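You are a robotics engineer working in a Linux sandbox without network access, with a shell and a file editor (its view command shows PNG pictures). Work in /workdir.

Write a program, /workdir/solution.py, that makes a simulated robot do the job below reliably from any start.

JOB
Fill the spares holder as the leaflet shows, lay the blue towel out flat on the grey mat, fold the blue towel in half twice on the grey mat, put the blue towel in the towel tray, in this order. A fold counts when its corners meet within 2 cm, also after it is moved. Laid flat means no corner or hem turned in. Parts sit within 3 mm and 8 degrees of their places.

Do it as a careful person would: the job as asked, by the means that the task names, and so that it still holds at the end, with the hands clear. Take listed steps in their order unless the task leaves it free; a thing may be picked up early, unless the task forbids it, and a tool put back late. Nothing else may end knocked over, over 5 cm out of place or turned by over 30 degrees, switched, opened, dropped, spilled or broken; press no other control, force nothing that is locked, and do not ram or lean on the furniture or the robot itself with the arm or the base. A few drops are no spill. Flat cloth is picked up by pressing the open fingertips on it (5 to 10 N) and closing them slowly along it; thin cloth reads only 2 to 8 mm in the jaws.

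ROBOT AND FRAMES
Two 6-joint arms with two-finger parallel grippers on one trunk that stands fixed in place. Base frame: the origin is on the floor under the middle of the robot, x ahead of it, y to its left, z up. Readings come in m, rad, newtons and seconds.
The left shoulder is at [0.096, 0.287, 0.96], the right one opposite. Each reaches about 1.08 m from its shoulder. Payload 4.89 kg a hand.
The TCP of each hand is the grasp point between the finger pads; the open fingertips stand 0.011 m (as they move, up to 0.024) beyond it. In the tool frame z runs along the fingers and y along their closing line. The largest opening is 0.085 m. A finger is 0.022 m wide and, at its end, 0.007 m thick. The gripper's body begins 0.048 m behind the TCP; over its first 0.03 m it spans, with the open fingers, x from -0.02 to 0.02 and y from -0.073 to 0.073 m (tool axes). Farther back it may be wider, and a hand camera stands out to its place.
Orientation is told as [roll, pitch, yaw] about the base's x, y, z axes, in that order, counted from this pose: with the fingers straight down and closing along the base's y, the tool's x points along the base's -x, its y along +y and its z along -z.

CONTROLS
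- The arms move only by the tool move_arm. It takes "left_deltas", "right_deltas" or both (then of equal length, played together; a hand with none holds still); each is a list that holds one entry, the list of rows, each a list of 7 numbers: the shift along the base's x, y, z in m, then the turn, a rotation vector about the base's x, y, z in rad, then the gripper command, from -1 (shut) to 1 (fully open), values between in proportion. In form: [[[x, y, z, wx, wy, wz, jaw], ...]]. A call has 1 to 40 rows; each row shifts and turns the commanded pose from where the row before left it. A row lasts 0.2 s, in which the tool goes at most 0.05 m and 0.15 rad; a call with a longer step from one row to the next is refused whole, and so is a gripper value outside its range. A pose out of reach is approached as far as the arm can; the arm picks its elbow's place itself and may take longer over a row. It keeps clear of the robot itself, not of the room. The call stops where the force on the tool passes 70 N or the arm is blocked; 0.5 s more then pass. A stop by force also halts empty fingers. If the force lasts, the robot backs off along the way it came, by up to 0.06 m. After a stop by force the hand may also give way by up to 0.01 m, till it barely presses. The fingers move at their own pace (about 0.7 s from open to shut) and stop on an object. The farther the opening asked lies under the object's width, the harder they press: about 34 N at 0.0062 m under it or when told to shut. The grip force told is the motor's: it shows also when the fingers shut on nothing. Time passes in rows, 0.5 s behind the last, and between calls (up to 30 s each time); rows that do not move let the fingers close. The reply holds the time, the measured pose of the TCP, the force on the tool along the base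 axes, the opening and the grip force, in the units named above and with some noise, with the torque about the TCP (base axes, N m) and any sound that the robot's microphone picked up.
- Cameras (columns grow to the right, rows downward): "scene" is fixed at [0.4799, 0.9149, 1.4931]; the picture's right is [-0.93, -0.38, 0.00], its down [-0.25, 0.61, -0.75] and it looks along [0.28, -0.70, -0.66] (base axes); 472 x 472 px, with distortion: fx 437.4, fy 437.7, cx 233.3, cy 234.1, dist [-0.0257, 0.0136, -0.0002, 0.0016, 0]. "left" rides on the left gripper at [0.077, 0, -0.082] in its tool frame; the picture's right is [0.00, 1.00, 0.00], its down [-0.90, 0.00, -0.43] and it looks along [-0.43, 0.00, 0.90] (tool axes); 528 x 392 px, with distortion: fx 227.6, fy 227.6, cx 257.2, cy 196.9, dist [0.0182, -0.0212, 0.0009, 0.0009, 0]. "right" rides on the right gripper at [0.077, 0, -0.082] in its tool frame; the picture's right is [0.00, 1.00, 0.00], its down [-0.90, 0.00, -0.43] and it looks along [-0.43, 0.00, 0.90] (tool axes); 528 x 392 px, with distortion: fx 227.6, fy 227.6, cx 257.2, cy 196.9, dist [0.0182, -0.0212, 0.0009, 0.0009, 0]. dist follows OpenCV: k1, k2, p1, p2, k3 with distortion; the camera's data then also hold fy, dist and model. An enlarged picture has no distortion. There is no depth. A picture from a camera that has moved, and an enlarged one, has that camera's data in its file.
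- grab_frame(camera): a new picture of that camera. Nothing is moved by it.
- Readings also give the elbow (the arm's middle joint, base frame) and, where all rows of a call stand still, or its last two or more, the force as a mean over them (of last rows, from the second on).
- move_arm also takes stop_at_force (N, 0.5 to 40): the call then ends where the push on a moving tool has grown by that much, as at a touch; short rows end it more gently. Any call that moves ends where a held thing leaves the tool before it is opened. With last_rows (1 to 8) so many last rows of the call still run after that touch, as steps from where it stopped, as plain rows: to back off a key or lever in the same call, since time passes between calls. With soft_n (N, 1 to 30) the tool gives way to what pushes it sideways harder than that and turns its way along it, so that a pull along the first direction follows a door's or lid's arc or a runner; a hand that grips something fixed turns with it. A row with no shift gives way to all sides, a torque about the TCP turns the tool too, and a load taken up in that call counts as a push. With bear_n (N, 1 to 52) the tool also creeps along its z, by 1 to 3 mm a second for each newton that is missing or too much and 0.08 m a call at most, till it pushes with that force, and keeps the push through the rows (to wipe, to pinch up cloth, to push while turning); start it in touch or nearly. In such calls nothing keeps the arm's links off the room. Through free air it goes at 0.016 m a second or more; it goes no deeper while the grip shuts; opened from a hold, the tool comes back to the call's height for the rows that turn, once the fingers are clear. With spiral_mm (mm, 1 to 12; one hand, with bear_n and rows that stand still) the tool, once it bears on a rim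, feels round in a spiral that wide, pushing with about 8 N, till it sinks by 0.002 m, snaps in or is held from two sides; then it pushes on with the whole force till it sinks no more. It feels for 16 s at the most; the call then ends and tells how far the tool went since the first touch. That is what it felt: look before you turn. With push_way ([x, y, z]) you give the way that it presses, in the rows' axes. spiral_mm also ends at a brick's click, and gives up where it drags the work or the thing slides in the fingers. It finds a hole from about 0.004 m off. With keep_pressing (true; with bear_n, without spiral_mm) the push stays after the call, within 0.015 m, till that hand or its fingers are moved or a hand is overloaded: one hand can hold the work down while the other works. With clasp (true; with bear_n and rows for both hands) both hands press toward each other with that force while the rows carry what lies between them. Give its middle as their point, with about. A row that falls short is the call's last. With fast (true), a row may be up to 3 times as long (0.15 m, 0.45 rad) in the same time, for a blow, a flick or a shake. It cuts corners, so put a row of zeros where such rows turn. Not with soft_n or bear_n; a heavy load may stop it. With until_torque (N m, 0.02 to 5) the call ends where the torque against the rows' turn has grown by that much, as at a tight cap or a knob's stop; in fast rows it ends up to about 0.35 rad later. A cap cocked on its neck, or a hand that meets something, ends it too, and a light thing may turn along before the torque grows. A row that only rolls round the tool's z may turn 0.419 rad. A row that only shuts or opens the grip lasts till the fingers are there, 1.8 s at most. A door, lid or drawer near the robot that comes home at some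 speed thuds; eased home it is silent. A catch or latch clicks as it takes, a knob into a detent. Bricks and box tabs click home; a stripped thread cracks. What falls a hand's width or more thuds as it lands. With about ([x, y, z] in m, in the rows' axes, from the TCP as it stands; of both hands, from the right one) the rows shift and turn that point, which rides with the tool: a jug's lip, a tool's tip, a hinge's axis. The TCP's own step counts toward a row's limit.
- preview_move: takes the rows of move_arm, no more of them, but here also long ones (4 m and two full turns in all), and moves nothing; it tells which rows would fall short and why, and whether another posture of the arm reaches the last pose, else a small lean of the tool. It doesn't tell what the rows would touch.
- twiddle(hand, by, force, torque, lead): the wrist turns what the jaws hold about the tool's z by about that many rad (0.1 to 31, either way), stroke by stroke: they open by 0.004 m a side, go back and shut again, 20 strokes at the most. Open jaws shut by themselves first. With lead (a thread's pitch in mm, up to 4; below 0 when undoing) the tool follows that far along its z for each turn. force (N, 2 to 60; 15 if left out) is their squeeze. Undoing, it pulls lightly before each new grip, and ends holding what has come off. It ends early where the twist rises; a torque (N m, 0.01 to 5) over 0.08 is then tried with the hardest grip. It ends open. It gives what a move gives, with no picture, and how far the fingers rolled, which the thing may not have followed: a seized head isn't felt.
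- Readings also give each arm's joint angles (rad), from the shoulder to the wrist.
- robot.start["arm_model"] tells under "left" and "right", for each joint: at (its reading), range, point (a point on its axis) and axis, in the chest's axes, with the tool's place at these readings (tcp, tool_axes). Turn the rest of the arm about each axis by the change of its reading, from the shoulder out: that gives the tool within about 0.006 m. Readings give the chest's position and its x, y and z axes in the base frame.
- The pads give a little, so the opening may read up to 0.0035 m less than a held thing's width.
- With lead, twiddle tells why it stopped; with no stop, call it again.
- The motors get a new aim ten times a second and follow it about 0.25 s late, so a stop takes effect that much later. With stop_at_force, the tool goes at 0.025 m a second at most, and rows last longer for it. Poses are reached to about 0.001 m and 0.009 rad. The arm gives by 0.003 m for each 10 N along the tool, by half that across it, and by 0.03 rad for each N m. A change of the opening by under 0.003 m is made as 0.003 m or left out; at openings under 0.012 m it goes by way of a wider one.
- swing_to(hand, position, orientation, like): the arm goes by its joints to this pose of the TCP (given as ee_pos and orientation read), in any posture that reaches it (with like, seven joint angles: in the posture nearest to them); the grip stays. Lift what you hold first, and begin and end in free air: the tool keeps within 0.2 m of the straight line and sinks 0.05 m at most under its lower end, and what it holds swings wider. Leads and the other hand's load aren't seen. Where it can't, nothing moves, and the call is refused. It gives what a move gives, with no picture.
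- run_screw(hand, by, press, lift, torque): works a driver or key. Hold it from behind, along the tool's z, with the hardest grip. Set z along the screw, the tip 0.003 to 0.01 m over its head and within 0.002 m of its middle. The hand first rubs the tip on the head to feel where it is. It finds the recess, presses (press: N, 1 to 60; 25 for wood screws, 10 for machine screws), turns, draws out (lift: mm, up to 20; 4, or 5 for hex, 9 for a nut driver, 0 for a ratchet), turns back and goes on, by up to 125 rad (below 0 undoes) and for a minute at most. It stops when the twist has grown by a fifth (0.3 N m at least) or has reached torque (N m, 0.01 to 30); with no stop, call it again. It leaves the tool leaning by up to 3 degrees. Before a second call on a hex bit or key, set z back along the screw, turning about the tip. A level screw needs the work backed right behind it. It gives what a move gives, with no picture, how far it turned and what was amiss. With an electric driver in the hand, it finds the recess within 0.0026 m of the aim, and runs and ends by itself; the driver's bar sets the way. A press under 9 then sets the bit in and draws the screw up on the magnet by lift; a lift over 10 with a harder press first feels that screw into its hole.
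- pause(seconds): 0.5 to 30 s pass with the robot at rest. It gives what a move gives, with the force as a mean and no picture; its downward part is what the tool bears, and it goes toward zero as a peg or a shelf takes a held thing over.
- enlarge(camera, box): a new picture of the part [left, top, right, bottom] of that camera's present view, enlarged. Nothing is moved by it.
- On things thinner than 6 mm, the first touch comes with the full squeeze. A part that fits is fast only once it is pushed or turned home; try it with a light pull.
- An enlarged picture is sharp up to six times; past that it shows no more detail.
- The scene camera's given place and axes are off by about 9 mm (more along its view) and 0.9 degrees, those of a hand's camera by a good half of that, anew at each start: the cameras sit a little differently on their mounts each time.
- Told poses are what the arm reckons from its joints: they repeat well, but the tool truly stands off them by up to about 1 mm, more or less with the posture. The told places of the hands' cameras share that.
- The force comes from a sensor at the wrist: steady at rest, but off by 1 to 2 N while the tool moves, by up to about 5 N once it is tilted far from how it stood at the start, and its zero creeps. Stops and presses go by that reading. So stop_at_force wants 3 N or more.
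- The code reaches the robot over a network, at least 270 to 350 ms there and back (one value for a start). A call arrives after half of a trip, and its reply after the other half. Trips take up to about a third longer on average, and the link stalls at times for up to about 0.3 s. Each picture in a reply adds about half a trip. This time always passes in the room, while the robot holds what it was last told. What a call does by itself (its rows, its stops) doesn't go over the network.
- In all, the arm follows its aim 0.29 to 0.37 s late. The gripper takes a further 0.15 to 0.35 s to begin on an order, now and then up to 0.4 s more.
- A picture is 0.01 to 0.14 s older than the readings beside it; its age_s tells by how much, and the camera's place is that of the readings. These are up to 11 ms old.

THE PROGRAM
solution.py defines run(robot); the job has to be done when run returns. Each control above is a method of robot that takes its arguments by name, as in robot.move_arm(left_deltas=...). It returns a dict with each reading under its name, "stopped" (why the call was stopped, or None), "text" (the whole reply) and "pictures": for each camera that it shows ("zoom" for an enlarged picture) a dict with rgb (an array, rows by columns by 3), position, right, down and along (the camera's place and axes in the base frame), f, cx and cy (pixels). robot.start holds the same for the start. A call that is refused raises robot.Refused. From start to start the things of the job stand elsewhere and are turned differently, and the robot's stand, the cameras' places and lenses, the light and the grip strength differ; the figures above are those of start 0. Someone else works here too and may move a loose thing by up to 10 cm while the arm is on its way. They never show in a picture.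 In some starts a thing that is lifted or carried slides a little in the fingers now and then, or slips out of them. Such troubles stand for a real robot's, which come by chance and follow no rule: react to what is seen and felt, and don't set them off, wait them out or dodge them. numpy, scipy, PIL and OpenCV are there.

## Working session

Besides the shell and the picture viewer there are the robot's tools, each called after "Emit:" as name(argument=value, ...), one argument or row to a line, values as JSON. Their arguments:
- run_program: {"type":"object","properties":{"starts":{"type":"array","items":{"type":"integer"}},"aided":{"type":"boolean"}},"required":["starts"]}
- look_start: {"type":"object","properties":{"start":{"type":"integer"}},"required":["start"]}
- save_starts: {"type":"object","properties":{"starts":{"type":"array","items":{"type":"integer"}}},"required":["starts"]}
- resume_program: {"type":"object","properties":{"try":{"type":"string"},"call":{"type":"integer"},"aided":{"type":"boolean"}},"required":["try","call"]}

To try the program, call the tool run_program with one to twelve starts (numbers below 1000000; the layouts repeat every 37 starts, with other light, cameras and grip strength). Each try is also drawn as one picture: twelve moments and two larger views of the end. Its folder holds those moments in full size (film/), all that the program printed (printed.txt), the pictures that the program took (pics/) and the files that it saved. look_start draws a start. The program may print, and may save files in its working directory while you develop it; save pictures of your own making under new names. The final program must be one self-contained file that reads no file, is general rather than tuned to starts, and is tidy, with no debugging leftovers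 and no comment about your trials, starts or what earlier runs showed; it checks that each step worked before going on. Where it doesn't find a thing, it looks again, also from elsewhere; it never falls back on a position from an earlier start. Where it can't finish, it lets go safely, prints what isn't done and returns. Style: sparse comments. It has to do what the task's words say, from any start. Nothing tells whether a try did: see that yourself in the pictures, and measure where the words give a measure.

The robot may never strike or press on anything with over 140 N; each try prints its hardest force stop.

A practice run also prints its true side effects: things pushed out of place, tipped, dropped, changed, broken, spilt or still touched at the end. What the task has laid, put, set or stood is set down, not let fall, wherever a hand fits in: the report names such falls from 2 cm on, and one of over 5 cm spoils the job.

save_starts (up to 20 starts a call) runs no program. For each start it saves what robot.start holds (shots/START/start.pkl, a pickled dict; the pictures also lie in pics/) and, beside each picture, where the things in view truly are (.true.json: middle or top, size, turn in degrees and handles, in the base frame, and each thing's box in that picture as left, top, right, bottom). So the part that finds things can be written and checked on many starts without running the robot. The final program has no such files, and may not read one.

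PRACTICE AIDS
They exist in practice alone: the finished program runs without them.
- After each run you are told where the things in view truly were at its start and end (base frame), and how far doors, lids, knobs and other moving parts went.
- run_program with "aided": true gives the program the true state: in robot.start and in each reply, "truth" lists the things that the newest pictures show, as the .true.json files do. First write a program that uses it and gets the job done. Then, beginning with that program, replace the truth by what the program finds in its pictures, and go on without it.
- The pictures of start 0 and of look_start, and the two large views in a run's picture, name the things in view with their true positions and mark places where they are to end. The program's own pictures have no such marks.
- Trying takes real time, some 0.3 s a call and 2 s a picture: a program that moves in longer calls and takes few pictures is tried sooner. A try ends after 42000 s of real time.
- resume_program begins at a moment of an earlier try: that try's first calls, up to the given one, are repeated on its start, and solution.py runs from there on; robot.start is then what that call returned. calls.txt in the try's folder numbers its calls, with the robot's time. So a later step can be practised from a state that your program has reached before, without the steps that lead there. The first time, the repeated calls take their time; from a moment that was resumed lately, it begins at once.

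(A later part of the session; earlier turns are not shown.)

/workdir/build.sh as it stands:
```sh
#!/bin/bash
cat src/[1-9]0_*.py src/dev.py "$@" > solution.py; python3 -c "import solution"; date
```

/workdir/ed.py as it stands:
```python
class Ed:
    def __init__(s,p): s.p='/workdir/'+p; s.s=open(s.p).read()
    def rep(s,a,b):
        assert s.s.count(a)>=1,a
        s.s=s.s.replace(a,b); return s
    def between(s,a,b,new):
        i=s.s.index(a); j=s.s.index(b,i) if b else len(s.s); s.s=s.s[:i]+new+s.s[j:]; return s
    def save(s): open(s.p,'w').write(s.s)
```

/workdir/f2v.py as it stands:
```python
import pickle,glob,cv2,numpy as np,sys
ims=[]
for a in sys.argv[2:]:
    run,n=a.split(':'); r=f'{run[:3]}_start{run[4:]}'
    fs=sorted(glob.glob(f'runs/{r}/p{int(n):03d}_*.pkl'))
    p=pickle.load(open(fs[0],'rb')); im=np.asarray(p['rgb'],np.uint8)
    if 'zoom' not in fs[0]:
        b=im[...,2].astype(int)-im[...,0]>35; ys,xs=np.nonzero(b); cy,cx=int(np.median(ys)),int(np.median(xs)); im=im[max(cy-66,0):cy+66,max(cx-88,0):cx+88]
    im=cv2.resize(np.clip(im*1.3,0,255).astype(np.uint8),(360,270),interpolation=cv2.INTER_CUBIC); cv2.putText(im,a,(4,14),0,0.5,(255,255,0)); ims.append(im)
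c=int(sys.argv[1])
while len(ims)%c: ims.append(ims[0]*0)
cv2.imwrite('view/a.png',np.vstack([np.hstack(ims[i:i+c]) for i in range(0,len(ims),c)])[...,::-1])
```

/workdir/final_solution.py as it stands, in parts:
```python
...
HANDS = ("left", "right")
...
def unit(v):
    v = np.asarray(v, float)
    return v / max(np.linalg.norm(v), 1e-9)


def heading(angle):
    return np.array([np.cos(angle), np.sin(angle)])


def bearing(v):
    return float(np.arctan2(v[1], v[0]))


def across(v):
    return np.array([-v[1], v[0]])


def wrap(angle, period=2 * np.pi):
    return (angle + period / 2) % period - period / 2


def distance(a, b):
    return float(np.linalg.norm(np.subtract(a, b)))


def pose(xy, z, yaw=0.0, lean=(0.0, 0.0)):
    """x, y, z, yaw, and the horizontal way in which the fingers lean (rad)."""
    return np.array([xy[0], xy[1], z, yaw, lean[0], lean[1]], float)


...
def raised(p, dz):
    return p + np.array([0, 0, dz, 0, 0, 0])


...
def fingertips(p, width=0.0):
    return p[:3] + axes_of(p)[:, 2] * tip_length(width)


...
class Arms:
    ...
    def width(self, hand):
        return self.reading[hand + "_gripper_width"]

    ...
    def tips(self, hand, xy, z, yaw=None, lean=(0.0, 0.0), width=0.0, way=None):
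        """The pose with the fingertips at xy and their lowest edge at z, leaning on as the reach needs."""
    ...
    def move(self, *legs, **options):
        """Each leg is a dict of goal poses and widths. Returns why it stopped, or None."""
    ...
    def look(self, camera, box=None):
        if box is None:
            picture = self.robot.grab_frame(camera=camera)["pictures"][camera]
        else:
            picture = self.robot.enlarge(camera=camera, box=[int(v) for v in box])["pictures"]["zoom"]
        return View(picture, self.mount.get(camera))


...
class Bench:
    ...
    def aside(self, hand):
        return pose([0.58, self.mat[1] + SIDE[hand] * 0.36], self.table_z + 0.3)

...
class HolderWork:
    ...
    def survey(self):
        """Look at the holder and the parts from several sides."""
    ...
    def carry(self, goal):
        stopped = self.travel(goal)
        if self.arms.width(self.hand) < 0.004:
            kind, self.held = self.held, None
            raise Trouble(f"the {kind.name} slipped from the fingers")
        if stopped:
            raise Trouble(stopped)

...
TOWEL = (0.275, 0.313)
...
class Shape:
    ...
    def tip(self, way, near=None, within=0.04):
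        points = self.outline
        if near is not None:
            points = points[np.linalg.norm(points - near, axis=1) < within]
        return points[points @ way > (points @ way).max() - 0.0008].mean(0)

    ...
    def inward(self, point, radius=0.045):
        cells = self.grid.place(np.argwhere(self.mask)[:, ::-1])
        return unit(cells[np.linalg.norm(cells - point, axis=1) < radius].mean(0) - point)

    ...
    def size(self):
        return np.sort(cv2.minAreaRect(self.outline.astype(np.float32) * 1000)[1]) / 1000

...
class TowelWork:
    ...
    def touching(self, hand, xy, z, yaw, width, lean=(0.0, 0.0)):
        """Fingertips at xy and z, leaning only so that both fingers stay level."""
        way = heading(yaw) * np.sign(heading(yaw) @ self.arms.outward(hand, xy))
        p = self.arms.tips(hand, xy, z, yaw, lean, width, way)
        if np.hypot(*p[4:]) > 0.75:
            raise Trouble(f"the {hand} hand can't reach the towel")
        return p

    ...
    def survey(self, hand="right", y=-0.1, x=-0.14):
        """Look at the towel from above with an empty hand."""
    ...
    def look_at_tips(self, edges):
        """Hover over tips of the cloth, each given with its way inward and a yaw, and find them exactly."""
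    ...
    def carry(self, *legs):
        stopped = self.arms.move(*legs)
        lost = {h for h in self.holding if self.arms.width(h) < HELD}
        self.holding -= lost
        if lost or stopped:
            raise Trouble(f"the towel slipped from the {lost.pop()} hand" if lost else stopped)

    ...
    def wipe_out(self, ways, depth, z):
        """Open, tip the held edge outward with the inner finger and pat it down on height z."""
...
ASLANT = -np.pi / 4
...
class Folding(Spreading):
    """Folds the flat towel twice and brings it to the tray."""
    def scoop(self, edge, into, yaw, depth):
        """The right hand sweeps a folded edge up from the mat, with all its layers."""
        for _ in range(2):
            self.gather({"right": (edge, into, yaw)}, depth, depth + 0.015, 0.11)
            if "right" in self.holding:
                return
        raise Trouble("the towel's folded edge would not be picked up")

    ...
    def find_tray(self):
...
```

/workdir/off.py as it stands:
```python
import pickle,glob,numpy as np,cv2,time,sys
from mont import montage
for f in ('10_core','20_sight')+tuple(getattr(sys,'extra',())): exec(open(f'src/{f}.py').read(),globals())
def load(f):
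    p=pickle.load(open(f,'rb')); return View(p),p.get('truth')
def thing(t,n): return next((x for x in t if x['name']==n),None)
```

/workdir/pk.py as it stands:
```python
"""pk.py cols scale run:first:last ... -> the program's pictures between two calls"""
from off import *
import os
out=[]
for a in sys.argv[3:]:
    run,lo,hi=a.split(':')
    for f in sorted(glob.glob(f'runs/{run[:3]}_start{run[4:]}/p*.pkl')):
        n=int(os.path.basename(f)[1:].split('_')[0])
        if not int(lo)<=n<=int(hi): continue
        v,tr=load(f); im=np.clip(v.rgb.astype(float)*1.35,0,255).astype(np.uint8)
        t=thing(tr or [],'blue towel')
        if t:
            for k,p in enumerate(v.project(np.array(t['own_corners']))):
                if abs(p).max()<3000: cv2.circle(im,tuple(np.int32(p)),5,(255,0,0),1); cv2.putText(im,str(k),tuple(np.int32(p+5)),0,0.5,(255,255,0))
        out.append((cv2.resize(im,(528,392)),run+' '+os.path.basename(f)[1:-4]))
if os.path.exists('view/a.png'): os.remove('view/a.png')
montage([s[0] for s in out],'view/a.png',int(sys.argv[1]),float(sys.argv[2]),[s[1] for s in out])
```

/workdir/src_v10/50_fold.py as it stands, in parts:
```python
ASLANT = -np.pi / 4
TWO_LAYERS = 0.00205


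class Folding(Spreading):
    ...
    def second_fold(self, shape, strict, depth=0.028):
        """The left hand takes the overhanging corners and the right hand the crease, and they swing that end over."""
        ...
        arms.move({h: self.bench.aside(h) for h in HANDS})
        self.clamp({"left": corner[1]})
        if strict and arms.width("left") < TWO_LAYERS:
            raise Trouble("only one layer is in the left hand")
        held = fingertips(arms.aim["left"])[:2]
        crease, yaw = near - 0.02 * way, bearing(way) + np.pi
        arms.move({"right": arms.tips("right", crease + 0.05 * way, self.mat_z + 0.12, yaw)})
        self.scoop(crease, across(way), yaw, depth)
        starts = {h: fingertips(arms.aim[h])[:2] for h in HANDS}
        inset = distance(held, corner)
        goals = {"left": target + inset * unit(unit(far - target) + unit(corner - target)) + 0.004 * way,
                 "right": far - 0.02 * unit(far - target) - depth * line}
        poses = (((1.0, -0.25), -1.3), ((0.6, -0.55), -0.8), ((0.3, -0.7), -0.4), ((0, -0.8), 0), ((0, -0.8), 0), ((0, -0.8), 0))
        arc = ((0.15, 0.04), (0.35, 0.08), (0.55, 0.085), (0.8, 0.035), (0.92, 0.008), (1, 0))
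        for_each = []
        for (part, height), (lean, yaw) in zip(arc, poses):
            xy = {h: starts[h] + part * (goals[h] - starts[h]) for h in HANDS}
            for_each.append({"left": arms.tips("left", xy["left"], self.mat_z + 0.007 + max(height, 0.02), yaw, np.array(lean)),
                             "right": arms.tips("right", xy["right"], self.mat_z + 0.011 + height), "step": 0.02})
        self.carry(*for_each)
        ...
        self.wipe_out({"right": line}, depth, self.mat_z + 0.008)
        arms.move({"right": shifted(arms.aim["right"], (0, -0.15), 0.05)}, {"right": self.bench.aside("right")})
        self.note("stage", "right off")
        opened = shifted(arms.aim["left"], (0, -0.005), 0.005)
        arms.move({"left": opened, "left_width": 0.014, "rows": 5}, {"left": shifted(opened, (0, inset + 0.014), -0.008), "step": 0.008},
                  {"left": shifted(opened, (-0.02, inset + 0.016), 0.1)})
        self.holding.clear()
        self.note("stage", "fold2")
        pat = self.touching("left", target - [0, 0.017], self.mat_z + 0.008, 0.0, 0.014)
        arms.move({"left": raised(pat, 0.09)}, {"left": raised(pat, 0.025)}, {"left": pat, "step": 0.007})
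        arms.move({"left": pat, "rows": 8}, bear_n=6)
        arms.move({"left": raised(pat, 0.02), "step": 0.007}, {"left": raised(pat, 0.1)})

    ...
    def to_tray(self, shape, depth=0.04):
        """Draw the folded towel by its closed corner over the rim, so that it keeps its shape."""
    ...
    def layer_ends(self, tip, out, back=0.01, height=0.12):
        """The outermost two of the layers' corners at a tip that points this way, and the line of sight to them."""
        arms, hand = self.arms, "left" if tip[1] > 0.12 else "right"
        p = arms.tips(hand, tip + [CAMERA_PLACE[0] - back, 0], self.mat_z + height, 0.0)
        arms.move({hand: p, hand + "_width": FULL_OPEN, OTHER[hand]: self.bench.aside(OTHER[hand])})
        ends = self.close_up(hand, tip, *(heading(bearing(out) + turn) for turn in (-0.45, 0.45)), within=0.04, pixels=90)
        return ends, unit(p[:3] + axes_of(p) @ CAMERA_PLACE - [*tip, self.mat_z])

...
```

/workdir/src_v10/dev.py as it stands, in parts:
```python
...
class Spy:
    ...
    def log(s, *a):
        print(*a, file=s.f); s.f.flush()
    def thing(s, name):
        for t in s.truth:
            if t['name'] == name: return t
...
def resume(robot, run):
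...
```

```bash
cd /workdir; cat > exp/e31.py <<'E'
def tr(self, tag):
    r = self.arms.robot; self.arms.look('left'); t = r.thing('blue towel')
    if not t:
        self.arms.look('scene'); t = r.thing('blue towel')
    c = np.array(t['own_corners'])
    if not hasattr(self, 'o'): self.o = np.argsort(c[:, 2])
    c = c[self.o]; g = fingertips(self.arms.aim['right'])
    d = unit((g - c[0])[:2]) if tag not in ('start', 'end', 'patted') else (np.array([0.13, -0.99]) if tag != 'end' else heading(-0.72))
    a = -0.72 - bearing(d); R = np.array([[np.cos(a), -np.sin(a), 0], [np.sin(a), np.cos(a), 0], [0, 0, 1]])
    print(tag, *[np.round(R @ (p - c[0]) * 1000).astype(int) for p in c[1:]], 'top', round((t['top_z'] - .744) * 1000), 'w', self.arms.width('right'), 'gap', round(1000 * max(distance(p, q) for p in c for q in c)))
def run(robot):
    A, B = resume(robot, LINE)
    self = Folding(A, B); arms = A; depth = 0.04
    self.find_tray(); shape = self.survey(y=0.0); tr(self, 'start')
    closed = shape.tip(np.array([0, -1.0]))
    into = shape.inward(closed, 0.08)
    diagonal = shape.tip(np.array([0, 1.0])) - closed
    way = -heading(bearing(diagonal) - ASLANT)
    if 'pat' in VAR:
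        near = shape.tip(np.array([-1.0, 0])); along = unit(near - closed)
        pat = self.touching('right', closed + along * 0.03 - across(along) * 0.012, self.mat_z + 0.012, bearing(along) - np.pi / 2, 0.03)
        arms.move({"right": raised(pat, 0.09), 'right_width': 0.03, 'left': B.aside('left')}, {"right": raised(pat, 0.03)}, {"right": pat, "step": 0.007})
        arms.move({"right": pat, "rows": 8}, bear_n=6)
        arms.move({"right": raised(pat, 0.02), "step": 0.007}, {"right": raised(pat, 0.1)})
        shape = self.survey(y=0.0); tr(self, 'patted'); closed = shape.tip(np.array([0, -1.0]))
    closed, into, yaw = self.look_at_tips({"right": (closed, into, bearing(into) - np.pi / 2)})["right"]
    arms.move({'left': pose((0.6, 0.12), 0.95, -1.0, (0.55, -0.35))})
    if 'stages' in VAR:
        _move = arms.move
        def mv(*a, **k):
            out = _move(*a, **k); tr(self, 'move'); return out
        arms.move = mv
    self.scoop(closed, into, yaw, depth)
    start, goal = closed + into * depth, self.tray + way * (np.hypot(*TOWEL) / 4 - 0.002 - depth)
    bend, yaw = goal - 0.2 * way, arms.aim["right"][3]
    path = ((start + 0.06 * unit(bend - start), 0.05, 0.3), (bend, 0.075, 0.8), (goal - 0.12 * way, 0.065, 1), (goal - 0.03 * way, 0.03, 1), (goal, 0.02, 1))
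    legs = [{"right": arms.tips("right", xy, self.table_z + height, yaw - part * ASLANT), "step": 0.025} for xy, height, part in path]
    if 'stages' in VAR:
        for leg in legs: self.carry(leg)
    else: self.carry(*legs); tr(self, 'there')
    self.wipe_out({"right": way}, depth - 0.008, self.table_z + 0.013)
    if 'stages' in VAR: arms.move = _move
    shape = self.survey(x=-0.02, y=-0.33); tr(self, 'end'); print(shape.size(), shape.share, (shape.middle - self.tray))
E
cat > rs.sh <<'E'
#!/bin/bash
# rs.sh RUN_startS exp VAR
( echo "LINE = '''$(grep -h '^# mounts' runs/$1/log.txt | head -1)'''"; echo "VAR = '$3'" ) > /tmp/hdr.py
./build.sh /tmp/hdr.py $2
E
chmod +x rs.sh; ./rs.sh 035_start40 exp/e31.py stages
```

```text
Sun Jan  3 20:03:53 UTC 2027
```

Emit:
resume_program(
  try="035_start40",
  call=267,
  aided=true,
)

```text
start 40: the program ran to its end; ended at 672 s after 35 calls; force stops 0; side effects: none; picture: runs/036_start40/film.png
truly, at the start (base frame, m): wide torch cup middle [0.662, 0.274, 0.764], turned -68.0 degrees; wide torch cup middle [0.731, 0.523, 0.764], turned 66.0 degrees; gas lens middle [0.725, 0.305, 0.762], turned 122.0 degrees; gas lens middle [0.61, 0.211, 0.762], turned -109.0 degrees; gas lens middle [0.658, 0.331, 0.762], turned 57.0 degrees; small torch cup middle [0.649, 0.453, 0.763], turned 165.0 degrees; small torch cup middle [0.769, 0.317, 0.763], turned -27.0 degrees; small torch cup middle [0.716, 0.444, 0.763], turned -19.0 degrees; torch back cap middle [0.707, 0.401, 0.761], turned -24.0 degrees; torch back cap middle [0.749, 0.372, 0.761], turned 107.0 degrees; blue towel middle [0.718, -0.394, 0.757], its own corners [[0.696, -0.399, 0.741], [0.7, -0.478, 0.745], [0.681, -0.431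, 0.778], [0.807, -0.306, 0.741]], 28% lying open; grey mat top [0.821, 0.0, 0.744], turned -90.0 degrees; towel tray top [0.971, -0.345, 0.744], turned -90.0 degrees
truly, at the end (base frame, m): wide torch cup middle [0.895, 0.374, 0.769], turned -106.0 degrees; wide torch cup middle [0.894, 0.422, 0.769], turned 57.0 degrees; gas lens middle [0.895, 0.246, 0.767], turned 136.0 degrees; gas lens middle [0.895, 0.287, 0.767], turned -92.0 degrees; gas lens middle [0.894, 0.33, 0.767], turned 57.0 degrees; small torch cup middle [0.848, 0.379, 0.769], turned 159.0 degrees; small torch cup middle [0.848, 0.423, 0.769], turned -18.0 degrees; small torch cup middle [0.847, 0.334, 0.769], turned -18.0 degrees; torch back cap middle [0.847, 0.289, 0.766], turned -31.0 degrees; torch back cap middle [0.848, 0.246, 0.766], turned 98.0 degrees; blue towel middle [0.957, -0.345, 0.748], its own corners [[0.896, -0.278, 0.756], [0.879, -0.275, 0.745], [0.884, -0.272, 0.753], [0.894, -0.277, 0.754]], 27% lying open; grey mat top [0.821, 0.0, 0.744], turned -90.0 degrees; towel tray top [0.971, -0.345, 0.744], turned -90.0 degrees; towel tray middle [0.971, -0.345, 0.755], turned -90.0 degrees
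start [2 1 7] [-4 -1  8] [-3 -1 11] top 27 w 0.0851 gap 11
move [2 1 7] [-4 -1  8] [-3 -1 11] top 27 w 0.0551 gap 11
move [2 1 7] [-4 -3  8] [-2 -2 11] top 23 w 0.0551 gap 11
move [2 1 7] [-4 -3  8] [-2 -2 11] top 20 w 0.0555 gap 11
move [2 1 7] [-4 -2  8] [-2 -2 11] top 19 w 0.003 gap 11
move [2 1 7] [-4 -2  8] [-2 -2 11] top 33 w 0.003 gap 11
move [3 2 8] [ 8 -6  9] [11 -7 12] top 63 w 0.003 gap 18
move [4 1 7] [ 8 -6  9] [12 -7 12] top 88 w 0.003 gap 18
move [2 2 6] [ 7 -4  6] [ 9 -4  9] top 78 w 0.003 gap 13
move [6 3 1] [ 9 -2 -3] [12 -3 -1] top 44 w 0.003 gap 12
move [5 3 8] [15 -3  9] [17 -3 11] top 34 w 0.003 gap 20
move [5 3 8] [14 -3  9] [17 -3 11] top 37 w 0.016 gap 20
move [5 3 8] [15 -3  9] [17 -4 11] top 19 w 0.016 gap 20
end [5 3 8] [15 -2  9] [17 -3 11] top 19 w 0.0851 gap 20
[0.14170293 0.17483228] 0.2686842869590473 [-0.00751784 -0.0011362 ]
```

```bash
cd /workdir; ./rs.sh 035_start40 exp/e31.py pat
```

```text
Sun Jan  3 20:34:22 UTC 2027
```

Emit:
resume_program(
  try="035_start40",
  call=267,
  aided=true,
)

```text
start 40: the program ran to its end; ended at 676 s after 26 calls; force stops 0; side effects: none; picture: runs/037_start40/film.png
truly, at the start (base frame, m): wide torch cup middle [0.662, 0.274, 0.764], turned -68.0 degrees; wide torch cup middle [0.731, 0.523, 0.764], turned 66.0 degrees; gas lens middle [0.725, 0.305, 0.762], turned 122.0 degrees; gas lens middle [0.61, 0.211, 0.762], turned -109.0 degrees; gas lens middle [0.658, 0.331, 0.762], turned 57.0 degrees; small torch cup middle [0.649, 0.453, 0.763], turned 165.0 degrees; small torch cup middle [0.769, 0.317, 0.763], turned -27.0 degrees; small torch cup middle [0.716, 0.444, 0.763], turned -19.0 degrees; torch back cap middle [0.707, 0.401, 0.761], turned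 -24.0 degrees; torch back cap middle [0.749, 0.372, 0.761], turned 107.0 degrees; blue towel middle [0.718, -0.394, 0.757], its own corners [[0.696, -0.399, 0.741], [0.7, -0.478, 0.745], [0.681, -0.431, 0.778], [0.807, -0.306, 0.741]], 28% lying open; grey mat top [0.821, 0.0, 0.744], turned -90.0 degrees; towel tray top [0.971, -0.345, 0.744], turned -90.0 degrees
truly, at the end (base frame, m): wide torch cup middle [0.895, 0.374, 0.769], turned -106.0 degrees; wide torch cup middle [0.894, 0.422, 0.769], turned 57.0 degrees; gas lens middle [0.895, 0.246, 0.767], turned 136.0 degrees; gas lens middle [0.895, 0.287, 0.767], turned -92.0 degrees; gas lens middle [0.894, 0.33, 0.767], turned 57.0 degrees; small torch cup middle [0.848, 0.379, 0.769], turned 159.0 degrees; small torch cup middle [0.848, 0.423, 0.769], turned -18.0 degrees; small torch cup middle [0.847, 0.334, 0.769], turned -18.0 degrees; torch back cap middle [0.847, 0.289, 0.766], turned -31.0 degrees; torch back cap middle [0.848, 0.246, 0.766], turned 98.0 degrees; blue towel middle [0.993, -0.363, 0.748], its own corners [[0.931, -0.299, 0.758], [0.913, -0.294, 0.745], [0.923, -0.291, 0.753], [0.924, -0.295, 0.754]], 28% lying open; grey mat top [0.821, 0.0, 0.744], turned -90.0 degrees; towel tray top [0.971, -0.345, 0.744], turned -90.0 degrees; towel tray middle [0.971, -0.345, 0.755], turned -90.0 degrees
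start [2 1 7] [-4 -1  8] [-3 -1 11] top 27 w 0.0851 gap 11
patted [2 1 7] [-4 -1  8] [-2 -2 11] top 17 w 0.0851 gap 11
there [10  1  8] [11 -3  9] [19 -5 12] top 34 w 0.0027 gap 23
end [10  3  8] [11 -1  9] [18 -5 13] top 17 w 0.0851 gap 23
[0.143 0.174] 0.2714260819053151 [ 0.02978513 -0.0197172 ]
```

```bash
cd /workdir; ls runs/037_start40/*.pkl | xargs -n1 basename | tr '\n' ' '; python3 pk.py 4 0.8 036_40:5:30
```

```text
p002_right_right.pkl p004_right_right.pkl p005_left_left.pkl p010_right_right.pkl p011_left_left.pkl p013_right_zoom.pkl p021_left_left.pkl p025_right_right.pkl p026_left_left.pkl 
```

View /workdir/view/a.png

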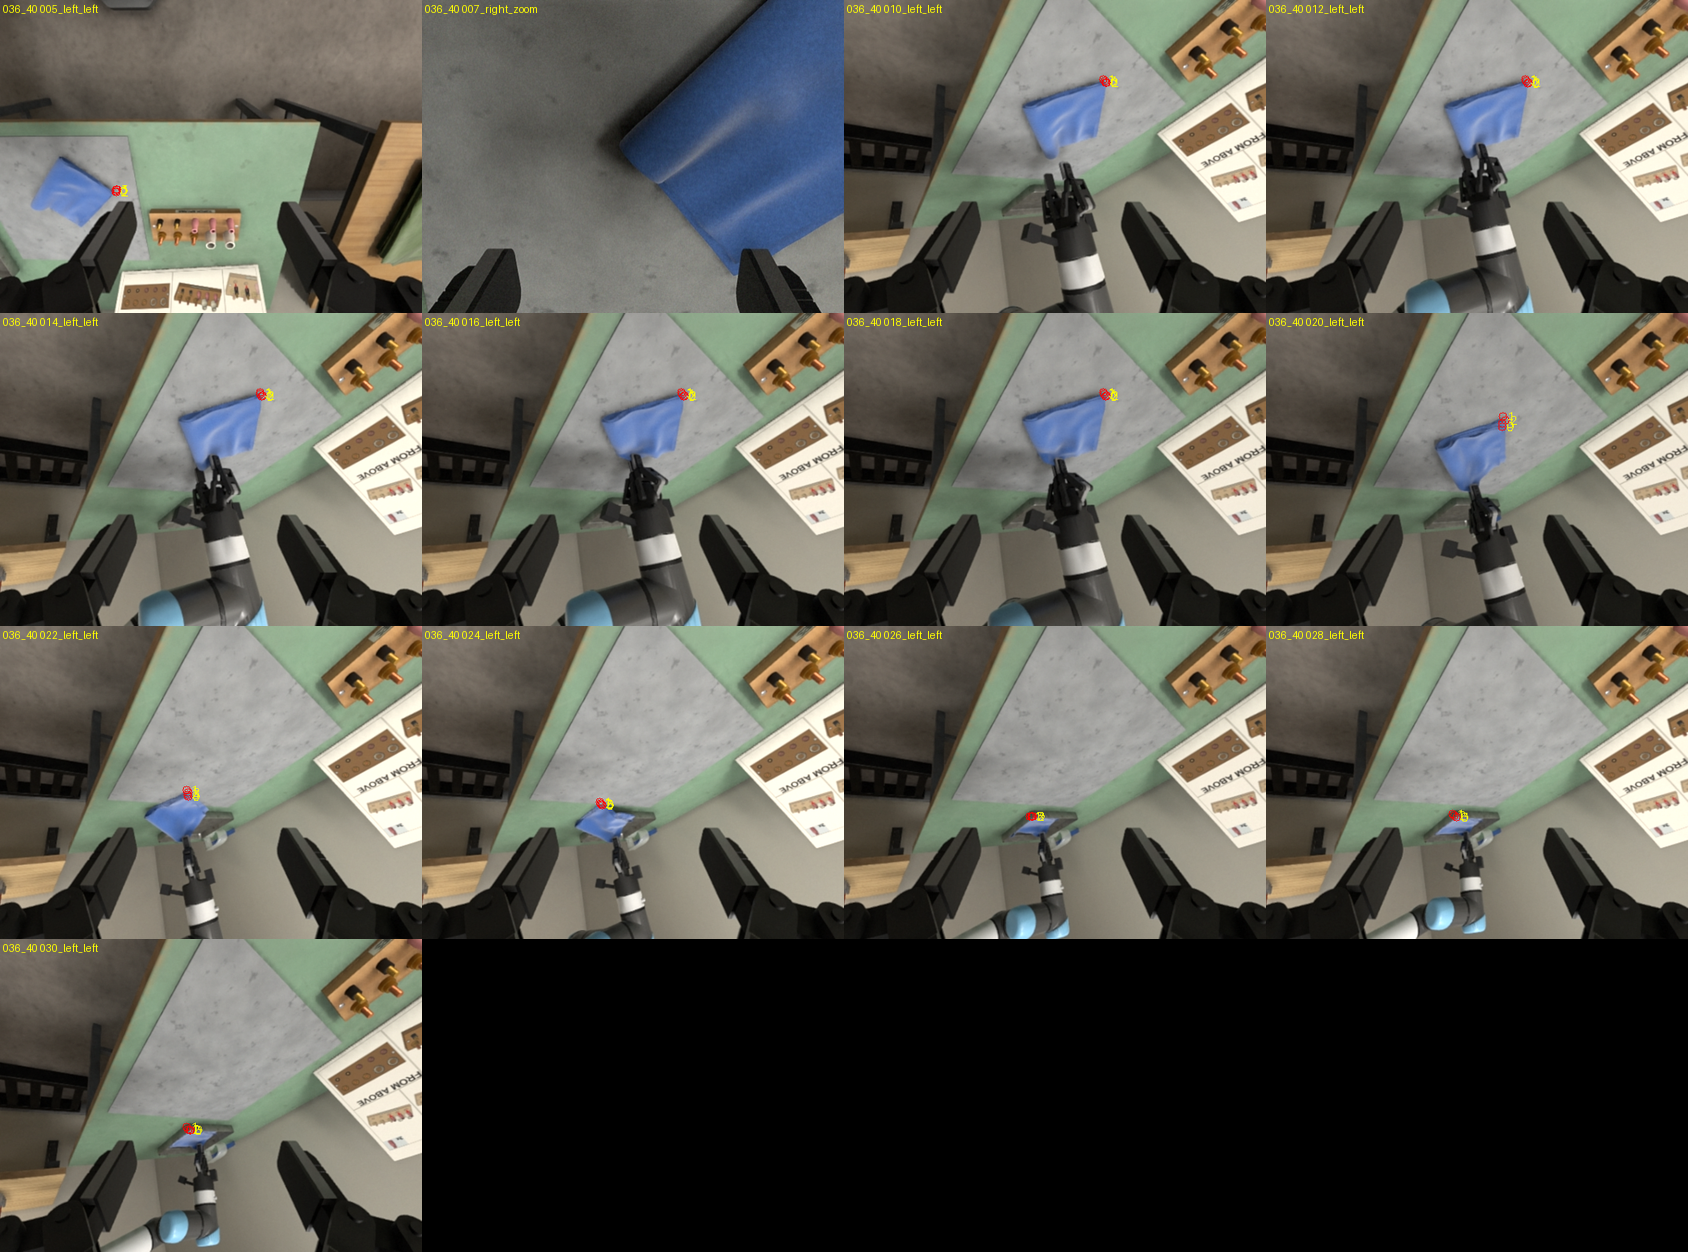

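```bash
cd /workdir; grep "^#" runs/035_start40/log.txt | sed -n '/fold1/,$p' | cut -c1-140 | head -14
python3 - <<'E'
from ed import Ed
Ed('src/50_fold.py').rep('"right": far - 0.02 * unit(far - target) - depth * line}','"right": far - 0.02 * unit(far - target) + (TAUT - depth) * line}').rep('TWO_LAYERS = 0.00205','TWO_LAYERS = 0.00205\nTAUT = 0.007').save()
E
cat > exp/e32.py <<'E'
def tr(self, tag):
    r = self.arms.robot; t = r.thing('blue towel')
    c = np.array(t['own_corners'])
    if not hasattr(self, 'o'): self.o = np.argsort(c[:, 2])
    c = c[self.o]
    a = np.pi / 4 * (tag == 'f2'); R = np.array([[np.cos(a), -np.sin(a), 0], [np.sin(a), np.cos(a), 0], [0, 0, 1]])
    print(tag, *[np.round(R @ (p - c[0]) * 1000).astype(int) for p in c[1:]], 'top', round((t['top_z'] - .744) * 1000), 'gap', round(1000 * max(distance(p, q) for p in c for q in c)))
def run(robot):
    exec(VAR, globals())
    A, B = resume(robot, LINE)
    self = Folding(A, B)
    B.edge = EDGE
    shape = self.survey(x=-0.22)
    self.second_fold(shape, 0)
    self.find_tray(); shape = self.survey(y=0.0); tr(self, 'f2'); print(shape.size())
    self.layer_ends(shape.tip(np.array([1., 0])), (1, 0))
    self.to_tray(shape)
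    shape = self.survey(x=-0.02, y=-0.33); tr(self, 'end'); print(shape.size(), shape.share, (shape.middle - self.tray))
E
./rs.sh 035_start40 exp/e32.py "EDGE=0.596;TAUT=0.008"
```

```text
# result fold1 227 gaps [10, 11, 267, 271, 273, 277] [[1, 1, -15], [-7, -1, 1], [-3, -1, 10], [1, 9, -8]]
# box 227 [162.3 285.6] 0.522
# gap 231 [13.  1.] @ [ 0.577  -0.0605] [-1.  0.]
# gap 235 [ 5. 10.] @ [0.7735 0.138 ] [0. 1.]
# overhang 237 18.7 45.2 -44.3
# grip 242 clamp True 0.0001 [('left', 0.0023, 1.45)]
# grip 248 0.043 [('right', 0.0019, 0.11)]
# stage swung 250 [ 2  2 11] [-2 -2  1] [  2 -12  44] [ 8 -2 48]
# stage right off 254 [ 2  2 11] [-2 -2  1] [  1 -12  44] [ 7 -1 48]
# stage fold2 256 [ 2  1 10] [-2 -1  1] [-5 -2 10] [-3 -1 14]
# tray 261 [ 0.968 -0.344] 0.7748 true [ 3. -1.]
# survey 263 share 0.252 truth 0.26
# result fold2 263 gaps [3, 6, 6, 7, 9, 11] [[-4, -1, 12], [-1, -2, 1], [1, -2, 8], [-5, 0, 9]]
# box 263 [140.3 169.6] 0.2521
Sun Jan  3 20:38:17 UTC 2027
```

Emit:
resume_program(
  try="035_start40",
  call=235,
  aided=true,
)

```text
start 40: the program ran to its end; ended at 658 s after 44 calls; force stops 0; side effects: none; picture: runs/038_start40/film.png
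truly, at the start (base frame, m): wide torch cup middle [0.662, 0.274, 0.764], turned -68.0 degrees; wide torch cup middle [0.731, 0.523, 0.764], turned 66.0 degrees; gas lens middle [0.725, 0.305, 0.762], turned 122.0 degrees; gas lens middle [0.61, 0.211, 0.762], turned -109.0 degrees; gas lens middle [0.658, 0.331, 0.762], turned 57.0 degrees; small torch cup middle [0.649, 0.453, 0.763], turned 165.0 degrees; small torch cup middle [0.769, 0.317, 0.763], turned -27.0 degrees; small torch cup middle [0.716, 0.444, 0.763], turned -19.0 degrees; torch back cap middle [0.707, 0.401, 0.761], turned -24.0 degrees; torch back cap middle [0.749, 0.372, 0.761], turned 107.0 degrees; blue towel middle [0.718, -0.394, 0.757], its own corners [[0.696, -0.399, 0.741], [0.7, -0.478, 0.745], [0.681, -0.431, 0.778], [0.807, -0.306, 0.741]], 28% lying open; grey mat top [0.821, 0.0, 0.744], turned -90.0 degrees; towel tray top [0.971, -0.345, 0.744], turned -90.0 degrees
truly, at the end (base frame, m): wide torch cup middle [0.895, 0.374, 0.769], turned -106.0 degrees; wide torch cup middle [0.894, 0.422, 0.769], turned 57.0 degrees; gas lens middle [0.895, 0.246, 0.767], turned 136.0 degrees; gas lens middle [0.895, 0.287, 0.767], turned -92.0 degrees; gas lens middle [0.894, 0.33, 0.767], turned 57.0 degrees; small torch cup middle [0.848, 0.379, 0.769], turned 159.0 degrees; small torch cup middle [0.848, 0.423, 0.769], turned -18.0 degrees; small torch cup middle [0.847, 0.334, 0.769], turned -18.0 degrees; torch back cap middle [0.847, 0.289, 0.766], turned -31.0 degrees; torch back cap middle [0.848, 0.246, 0.766], turned 98.0 degrees; blue towel middle [0.972, -0.364, 0.748], its own corners [[0.893, -0.309, 0.757], [0.89, -0.306, 0.745], [0.894, -0.303, 0.753], [0.892,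 -0.305, 0.754]], 26% lying open; grey mat top [0.821, 0.0, 0.744], turned -90.0 degrees; towel tray top [0.971, -0.345, 0.744], turned -90.0 degrees; towel tray middle [0.971, -0.345, 0.755], turned -90.0 degrees
f2 [1 1 6] [-5  1  9] [-1  3 11] top 19 gap 11
[0.13920395 0.16559753]
end [4 3 8] [2 1 9] [ 3 -3 12] top 18 gap 13
[0.14278783 0.16637022] 0.256520476328783 [ 0.00796929 -0.02239334]
```

```bash
cd /workdir; ./rs.sh 035_start40 exp/e32.py "EDGE=0.596;TAUT=0.0"
```

```text
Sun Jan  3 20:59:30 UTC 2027
```

Emit:
resume_program(
  try="035_start40",
  call=235,
  aided=true,
)

```text
start 40: the program ran to its end; ended at 652 s after 44 calls; force stops 0; side effects: none; picture: runs/039_start40/film.png
truly, at the start (base frame, m): wide torch cup middle [0.662, 0.274, 0.764], turned -68.0 degrees; wide torch cup middle [0.731, 0.523, 0.764], turned 66.0 degrees; gas lens middle [0.725, 0.305, 0.762], turned 122.0 degrees; gas lens middle [0.61, 0.211, 0.762], turned -109.0 degrees; gas lens middle [0.658, 0.331, 0.762], turned 57.0 degrees; small torch cup middle [0.649, 0.453, 0.763], turned 165.0 degrees; small torch cup middle [0.769, 0.317, 0.763], turned -27.0 degrees; small torch cup middle [0.716, 0.444, 0.763], turned -19.0 degrees; torch back cap middle [0.707, 0.401, 0.761], turned -24.0 degrees; torch back cap middle [0.749, 0.372, 0.761], turned 107.0 degrees; blue towel middle [0.718, -0.394, 0.757], its own corners [[0.696, -0.399, 0.741], [0.7, -0.478, 0.745], [0.681, -0.431, 0.778], [0.807, -0.306, 0.741]], 28% lying open; grey mat top [0.821, 0.0, 0.744], turned -90.0 degrees; towel tray top [0.971, -0.345, 0.744], turned -90.0 degrees
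truly, at the end (base frame, m): wide torch cup middle [0.895, 0.374, 0.769], turned -106.0 degrees; gas lens middle [0.895, 0.246, 0.767], turned 136.0 degrees; gas lens middle [0.895, 0.287, 0.767], turned -92.0 degrees; gas lens middle [0.894, 0.33, 0.767], turned 57.0 degrees; small torch cup middle [0.848, 0.379, 0.769], turned 159.0 degrees; small torch cup middle [0.848, 0.423, 0.769], turned -18.0 degrees; small torch cup middle [0.847, 0.334, 0.769], turned -18.0 degrees; torch back cap middle [0.848, 0.246, 0.766], turned 98.0 degrees; blue towel middle [0.955, -0.349, 0.748], its own corners [[0.878, -0.291, 0.756], [0.878, -0.287, 0.745], [0.881, -0.284, 0.752], [0.877, -0.286, 0.754]], 26% lying open; grey mat top [0.821, 0.0, 0.744], turned -90.0 degrees; towel tray top [0.971, -0.345, 0.744], turned -90.0 degrees; towel tray middle [0.971, -0.345, 0.755], turned -90.0 degrees
f2 [1 2 7] [-6  0  8] [-2  1 11] top 21 gap 11
[0.13909114 0.16649612]
end [3 3 7] [-1  1  9] [ 0 -4 11] top 16 gap 12
[0.1406982  0.16876169] 0.2577519604995643 [-0.00934783 -0.00584152]
```

```bash
cd /workdir; ls runs/038_start40/*.pkl | xargs -n1 basename | tr '\n' ' '; python3 f2v.py 3 038_40:30 038_40:32 038_40:44 039_40:30 039_40:32 039_40:44; grep -A14 "grip 242" runs/035_start40/log.txt | cut -c1-200; grep -A14 "clamp" runs/039_start40/log.txt | cut -c1-200
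```

```text
p002_right_right.pkl p004_left_zoom.pkl p017_left_zoom.pkl p021_left_zoom.pkl p023_left_zoom.pkl p028_right_right.pkl p030_right_right.pkl p032_right_zoom.pkl p034_right_zoom.pkl p044_right_right.pkl # grip 242 clamp True 0.0001 [('left', 0.0023, 1.45)]
243 move_arm wall 1017 t 577.4 | r [0.7077, -0.1895, 0.8885] F [1.1, -0.2, -0.6] w 0.0847 
244 move_arm wall 1025 t 579.3 | r [0.6746, -0.1519, 0.82] F [1.2, -0.3, -0.3] w 0.0433 
245 move_arm wall 1030 t 580.4 | r [0.6746, -0.1518, 0.7717] F [1.2, 0.2, -0.2] w 0.0433 
246 move_arm wall 1040 t 582.3 | r [0.6747, -0.1516, 0.7682] F [0.1, 0.1, 6.8] w 0.0433 {'bear_n': 6}
247 move_arm wall 1051 t 584.2 | r [0.6879, -0.1381, 0.7709] F [-4.2, -4.4, 9.2] w 0.0053 {'bear_n': 6}
248 move_arm wall 1060 t 585.5 | r [0.6881, -0.1375, 0.7858] F [0.1, 0.4, -0.7] w 0.0019 
# grip 248 0.043 [('right', 0.0019, 0.11)]
249 move_arm wall 1092 t 592.1 | l [0.7728, 0.1327, 0.7931] F [1.7, -1.3, -1.6] w 0.0023 | r [0.8478, 0.0233, 0.7794] F [0.2, -0.4, 1.6] w 0.0019 
250 enlarge wall 1094 towel [[0.774, 0.13, 0.792], [0.767, 0.137, 0.745], [0.772, 0.137, 0.755], [0.762, 0.127, 0.788]] open 0.25 top 0.792
# stage swung 250 [ 2  2 11] [-2 -2  1] [  2 -12  44] [ 8 -2 48]
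251 move_arm wall 1102 t 594.0 | r [0.8477, 0.024, 0.7788] F [0.6, 0.4, 0.5] w 0.0156 
252 move_arm wall 1114 t 596.6 | r [0.8674, 0.0446, 0.848] F [1.6, 0.2, 0.1] w 0.016 
253 move_arm wall 1136 t 602.0 | r [0.5812, -0.36, 1.0395] F [1.2, -0.2, -1.1] w 0.016 
254 enlarge wall 1138 towel [[0.774, 0.131, 0.792], [0.767, 0.137, 0.745], [0.772, 0.137, 0.755], [0.762, 0.128, 0.788]] open 0.25 top 0.792
# grip 9 clamp True -0.0001 [('left', 0.0023, 1.45)]
10 move_arm wall 39 t 581.3 | r [0.707, -0.1886, 0.8899] F [0.9, 0.2, -0.6] w 0.0847 
11 move_arm wall 46 t 583.2 | r [0.675, -0.1505, 0.8194] F [1.6, -0.1, -0.3] w 0.0433 
12 move_arm wall 49 t 584.3 | r [0.6744, -0.1508, 0.7715] F [1.8, 0.2, -0.2] w 0.0433 
13 move_arm wall 56 t 586.2 | r [0.6759, -0.1502, 0.7684] F [0.0, -0.1, 6.7] w 0.0433 {'bear_n': 6}
14 move_arm wall 64 t 588.1 | r [0.6884, -0.1361, 0.7735] F [-5.7, -0.4, 13.4] w 0.003 {'bear_n': 6}
15 move_arm wall 70 t 589.4 | r [0.6886, -0.1361, 0.7849] F [-0.6, 1.6, -0.9] w 0.0023 
# grip 15 0.043 [('right', 0.0023, 0.11)]
16 move_arm wall 100 t 595.9 | l [0.7732, 0.1329, 0.7933] F [2.2, -2.7, -1.0] w 0.0023 | r [0.8471, 0.0238, 0.7807] F [-0.5, 1.3, 1.7] w 0.0023 
17 enlarge wall 102 towel [[0.774, 0.131, 0.792], [0.767, 0.137, 0.745], [0.772, 0.136, 0.755], [0.762, 0.128, 0.788]] open 0.25 top 0.792
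# stage swung 17 [ 5  0 48] [-5  0  1] [ 0  2 11] [ -2 -10  44]
18 move_arm wall 110 t 597.9 | r [0.8478, 0.0234, 0.7798] F [1.2, -0.4, -0.7] w 0.0163 
19 move_arm wall 121 t 600.4 | r [0.8674, 0.044, 0.849] F [1.5, -0.2, -0.5] w 0.0163 
20 move_arm wall 141 t 605.8 | r [0.5806, -0.36, 1.041] F [1.1, 0.0, -0.5] w 0.0163 
21 enlarge wall 143 towel [[0.773, 0.131, 0.792], [0.767, 0.137, 0.745], [0.772, 0.136, 0.755], [0.761, 0.128, 0.788]] open 0.25 top 0.792
```

View /workdir/view/a.png

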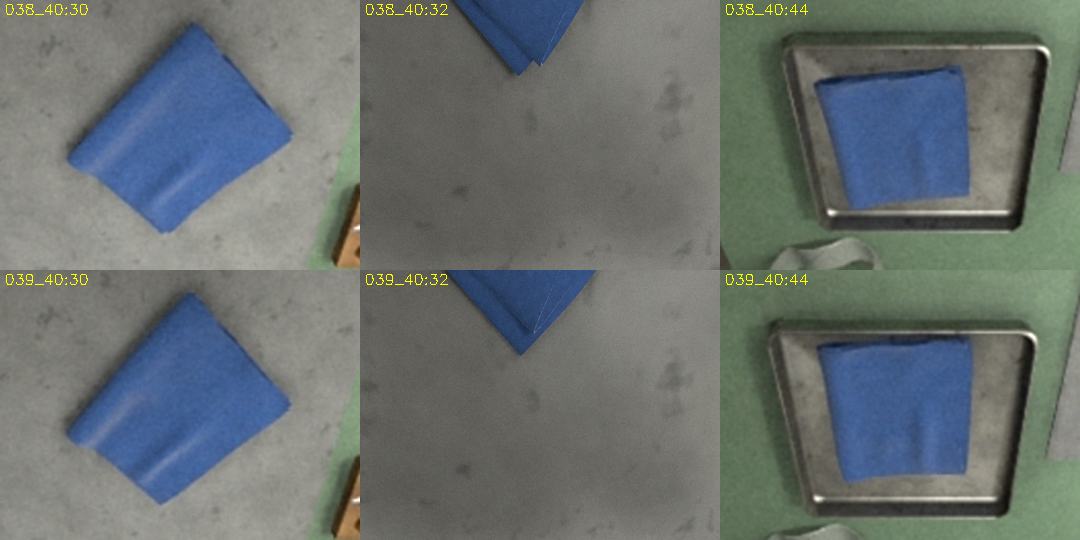

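```bash
cd /workdir; cat > t_tr3.py <<'E'
import re,glob,sys,numpy as np
rows=[]
for run in sys.argv[1:]:
  for d in sorted(glob.glob(f'runs/{run}_start*')):
    last=None; top=None; L=open(d+'/log.txt').read().split('\n'); sig=''
    for i,l in enumerate(L):
        m=re.search(r'top ([\d.]+)$',l)
        if m: top=float(m[1])
        if re.match(r"# grip \d+ 0.043 ",l):
            f=[re.search(r'\| r (\[.*?\]) F (\[.*?\]) w ([\d.]+)',L[i+k]) for k in (-3,-2,-1,1)]
            if all(f):
                P=[np.array(eval(x[1])) for x in f]
                sig=f"z {(P[0][2]-.744)*1000:.1f} {(P[1][2]-.744)*1000:.1f} creep {np.linalg.norm((P[1]-P[0])[:2])*1000:.1f} F {f[1][2]} w {float(f[1][3])*1000:.1f} {float(f[2][3])*1000:.1f} {float(f[3][3])*1000:.1f} run {np.linalg.norm((P[3]-P[2])[:2])*1000:.0f}"
        m=re.match(r'# result (fold2|tray) (\d+) gaps (\[.*?\]) (\[\[.*\]\])',l)
        if not m: continue
        g,c=eval(m[3]),np.array(eval(m[4]),float)
        if m[1]=='fold2': last=(g,c,(top,int(m[2])))
        elif last:
            b=np.argmin(last[1][:,2]); a=np.pi/4; R=np.array([[np.cos(a),-np.sin(a),0],[np.sin(a),np.cos(a),0],[0,0,1]])
            o=np.argsort(last[1][:,2])
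            before=(last[1]-last[1][b])@R.T; after=c-c[b]
            mv=(after-before); k=o[-1]
            rows.append((mv[k][0],f"{d[5:8]}_{d[14:]:2} top {(last[2][0]-.744)*1000:.0f} moved {mv[k][0]:.0f} | {sig} bot {b}")); last=None
for r in sorted(rows): print(r[1])
E
python3 t_tr3.py 033 034 035
```

```text
033_7  top 21 moved 2 | z 24.2 25.2 creep 19.4 F [-4.6, -3.3, 12.6] w 2.1 2.1 2.1 run 220 bot 3
035_50 top 20 moved 2 | z 24.5 26.4 creep 19.2 F [-4.0, -1.4, 6.4] w 6.4 2.0 2.0 run 228 bot 2
034_42 top 21 moved 2 | z 24.7 27.7 creep 19.2 F [-4.2, -4.4, 9.6] w 6.3 3.0 3.3 run 223 bot 1
035_47 top 22 moved 3 | z 24.8 26.0 creep 19.4 F [-3.1, -1.7, 4.9] w 2.3 2.0 2.6 run 231 bot 1
034_37 top 20 moved 3 | z 24.5 26.3 creep 19.1 F [-3.1, -1.7, 7.9] w 2.4 2.4 2.4 run 222 bot 1
033_24 top 25 moved 4 | z 24.5 25.8 creep 18.1 F [-1.7, -0.6, 3.1] w 1.6 1.6 1.6 run 226 bot 3
034_30 top 22 moved 4 | z 24.8 26.3 creep 19.5 F [-4.8, -1.6, 4.9] w 2.0 2.0 2.0 run 227 bot 1
034_35 top 19 moved 5 | z 24.7 25.8 creep 19.6 F [-6.2, -2.8, 8.6] w 2.7 2.3 2.3 run 229 bot 1
034_34 top 21 moved 5 | z 24.3 25.8 creep 19.0 F [-1.0, -2.9, 5.5] w 4.0 2.0 2.0 run 222 bot 1
034_33 top 20 moved 5 | z 24.4 26.1 creep 18.9 F [-2.2, -0.3, 3.4] w 2.3 2.0 2.3 run 228 bot 1
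033_21 top 21 moved 5 | z 24.9 27.7 creep 18.8 F [-6.0, -2.9, 9.0] w 6.1 1.9 1.9 run 222 bot 1
035_49 top 23 moved 6 | z 24.3 26.2 creep 19.5 F [-3.5, -1.6, 6.6] w 1.9 1.9 1.9 run 225 bot 0
034_41 top 18 moved 6 | z 24.6 26.2 creep 18.8 F [-7.1, 0.2, 8.1] w 8.7 3.0 2.7 run 265 bot 0
035_46 top 28 moved 6 | z 24.2 25.3 creep 19.3 F [-3.7, -3.8, 7.7] w 2.0 2.0 2.0 run 226 bot 1
033_11 top 28 moved 6 | z 25.2 26.7 creep 19.2 F [-1.6, -2.4, 6.0] w 2.5 1.5 1.5 run 229 bot 1
035_52 top 22 moved 6 | z 24.3 25.9 creep 19.6 F [-4.8, -1.9, 6.8] w 2.4 2.0 2.4 run 224 bot 1
035_45 top 24 moved 6 | z 24.9 26.2 creep 19.7 F [-4.2, -1.7, 5.4] w 1.9 1.9 1.9 run 227 bot 1
034_32 top 21 moved 7 | z 24.6 25.9 creep 19.4 F [-7.4, -3.0, 10.2] w 2.3 2.3 2.3 run 221 bot 3
033_10 top 21 moved 7 | z 24.0 25.1 creep 19.5 F [-2.5, 1.2, 2.3] w 3.1 3.1 3.1 run 230 bot 1
035_51 top 20 moved 7 | z 24.5 27.4 creep 18.8 F [-6.0, -5.6, 11.1] w 5.5 1.9 2.4 run 227 bot 1
034_38 top 21 moved 7 | z 25.0 26.6 creep 19.1 F [-1.5, -0.8, 2.8] w 2.0 2.0 2.0 run 219 bot 1
033_22 top 21 moved 7 | z 24.4 25.9 creep 19.8 F [-1.9, -0.3, 3.1] w 4.4 2.0 2.0 run 227 bot 1
034_29 top 20 moved 7 | z 24.2 25.8 creep 19.9 F [-3.5, -0.7, 7.2] w 2.5 2.5 2.5 run 226 bot 1
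033_20 top 20 moved 8 | z 25.0 28.1 creep 19.0 F [-2.7, -2.1, 7.5] w 5.9 2.0 2.0 run 237 bot 1
035_50 top 24 moved 8 | z 24.1 27.4 creep 18.1 F [-6.6, -4.0, 9.8] w 5.6 2.0 2.0 run 226 bot 1
033_3  top 19 moved 9 | z 24.6 27.7 creep 18.9 F [-8.5, -2.6, 9.7] w 3.7 2.1 2.1 run 228 bot 1
034_27 top 20 moved 10 | z 24.6 25.1 creep 19.8 F [-0.9, -0.5, 4.2] w 7.2 7.2 7.2 run 224 bot 1
034_36 top 22 moved 10 | z 24.3 27.5 creep 20.3 F [-0.6, -2.7, 8.6] w 4.4 2.0 2.4 run 263 bot 1
035_48 top 22 moved 10 | z 24.7 26.0 creep 19.4 F [-6.7, -1.6, 12.8] w 4.3 1.7 1.7 run 228 bot 1
033_2  top 18 moved 11 | z 24.9 28.7 creep 19.9 F [-3.6, 0.7, 10.0] w 3.1 1.9 1.9 run 227 bot 1
034_32 top 21 moved 12 | z 24.5 25.6 creep 18.6 F [-4.4, -2.4, 5.5] w 4.4 4.4 4.4 run 219 bot 1
034_36 top 28 moved 19 | z 24.2 27.0 creep 19.2 F [-3.0, -3.4, 7.8] w 4.8 2.0 2.0 run 229 bot 1
033_8  top 28 moved 20 | z 24.6 26.7 creep 18.2 F [-4.6, -2.9, 7.6] w 6.1 1.7 1.7 run 227 bot 1
035_43 top 27 moved 21 | z 24.5 29.5 creep 19.4 F [-4.3, -4.8, 13.7] w 2.8 1.8 1.8 run 225 bot 1
035_40 top 27 moved 22 | z 24.2 26.9 creep 18.9 F [-4.2, -4.4, 9.2] w 5.3 1.9 1.9 run 227 bot 1
033_6  top 23 moved 24 | z 24.5 30.3 creep 19.5 F [-3.3, -4.0, 16.5] w 3.5 2.5 2.5 run 231 bot 1
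033_23 top 19 moved 24 | z 25.0 26.0 creep 19.4 F [-6.4, -4.3, 11.1] w 4.4 1.6 1.6 run 234 bot 1
```

```bash
cd /workdir; python3 - <<'E'
from ed import Ed
e=Ed('src/50_fold.py')
e.rep('''        starts = {h: fingertips(arms.aim[h])[:2] for h in HANDS}
        inset''','''        inset''')
e.rep('''(TAUT - depth) * line}
''','''(TAUT - depth) * line}
        self.swing_over(goals, line, depth, inset)
        self.pat(target - [0, 0.017])

    def swing_over(self, goals, line, depth, inset):
        arms = self.arms
        starts = {h: fingertips(arms.aim[h])[:2] for h in HANDS}
''')
e.rep('''        pat = self.touching("left", target - [0, 0.017], self.mat_z + 0.008, 0.0, 0.014)''','''
    def pat(self, xy):
        arms, pat = self.arms, self.touching("left", xy, self.mat_z + 0.008, 0.0, 0.014)''')
e.save()
E
cat > exp/e33.py <<'E'
def run(robot):
    exec(VAR, globals())
    A, B = resume(robot, LINE)
    self = Folding(A, B); B.edge = 0.596
    A.opening = {h: 0.0 for h in HANDS}; self.holding = set(HANDS)
    A.aim['right'][3] = 2.36 + wrap(A.aim['right'][3] - 2.36)
    line, way = heading(np.radians(45.2)), heading(np.radians(-44.3))
    goals = {'left': fingertips(pose((0.7728, 0.1327), 0.7931, 0, (0, -0.8)))[:2], 'right': fingertips(np.r_[0.8478, 0.0233, 0.7794, A.aim['right'][3:]])[:2] + TAUT * line + OUT * way}
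    self.swing_over(goals, line, 0.028, 0.02); self.pat(np.array([0.768, 0.121]))
    self.find_tray(); shape = self.survey(y=0.0); tr(self, 'f2'); print(shape.size())
    self.layer_ends(shape.tip(np.array([1., 0])), (1, 0))
    self.to_tray(shape)
    shape = self.survey(x=-0.02, y=-0.33); tr(self, 'end'); print(shape.size(), shape.share, (shape.middle - self.tray))
E
sed -n 1,7p exp/e32.py >> exp/e33.py; ./rs.sh 035_start40 exp/e33.py "TAUT=0.0;OUT=0.0"
```

```text
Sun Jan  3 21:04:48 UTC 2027
```

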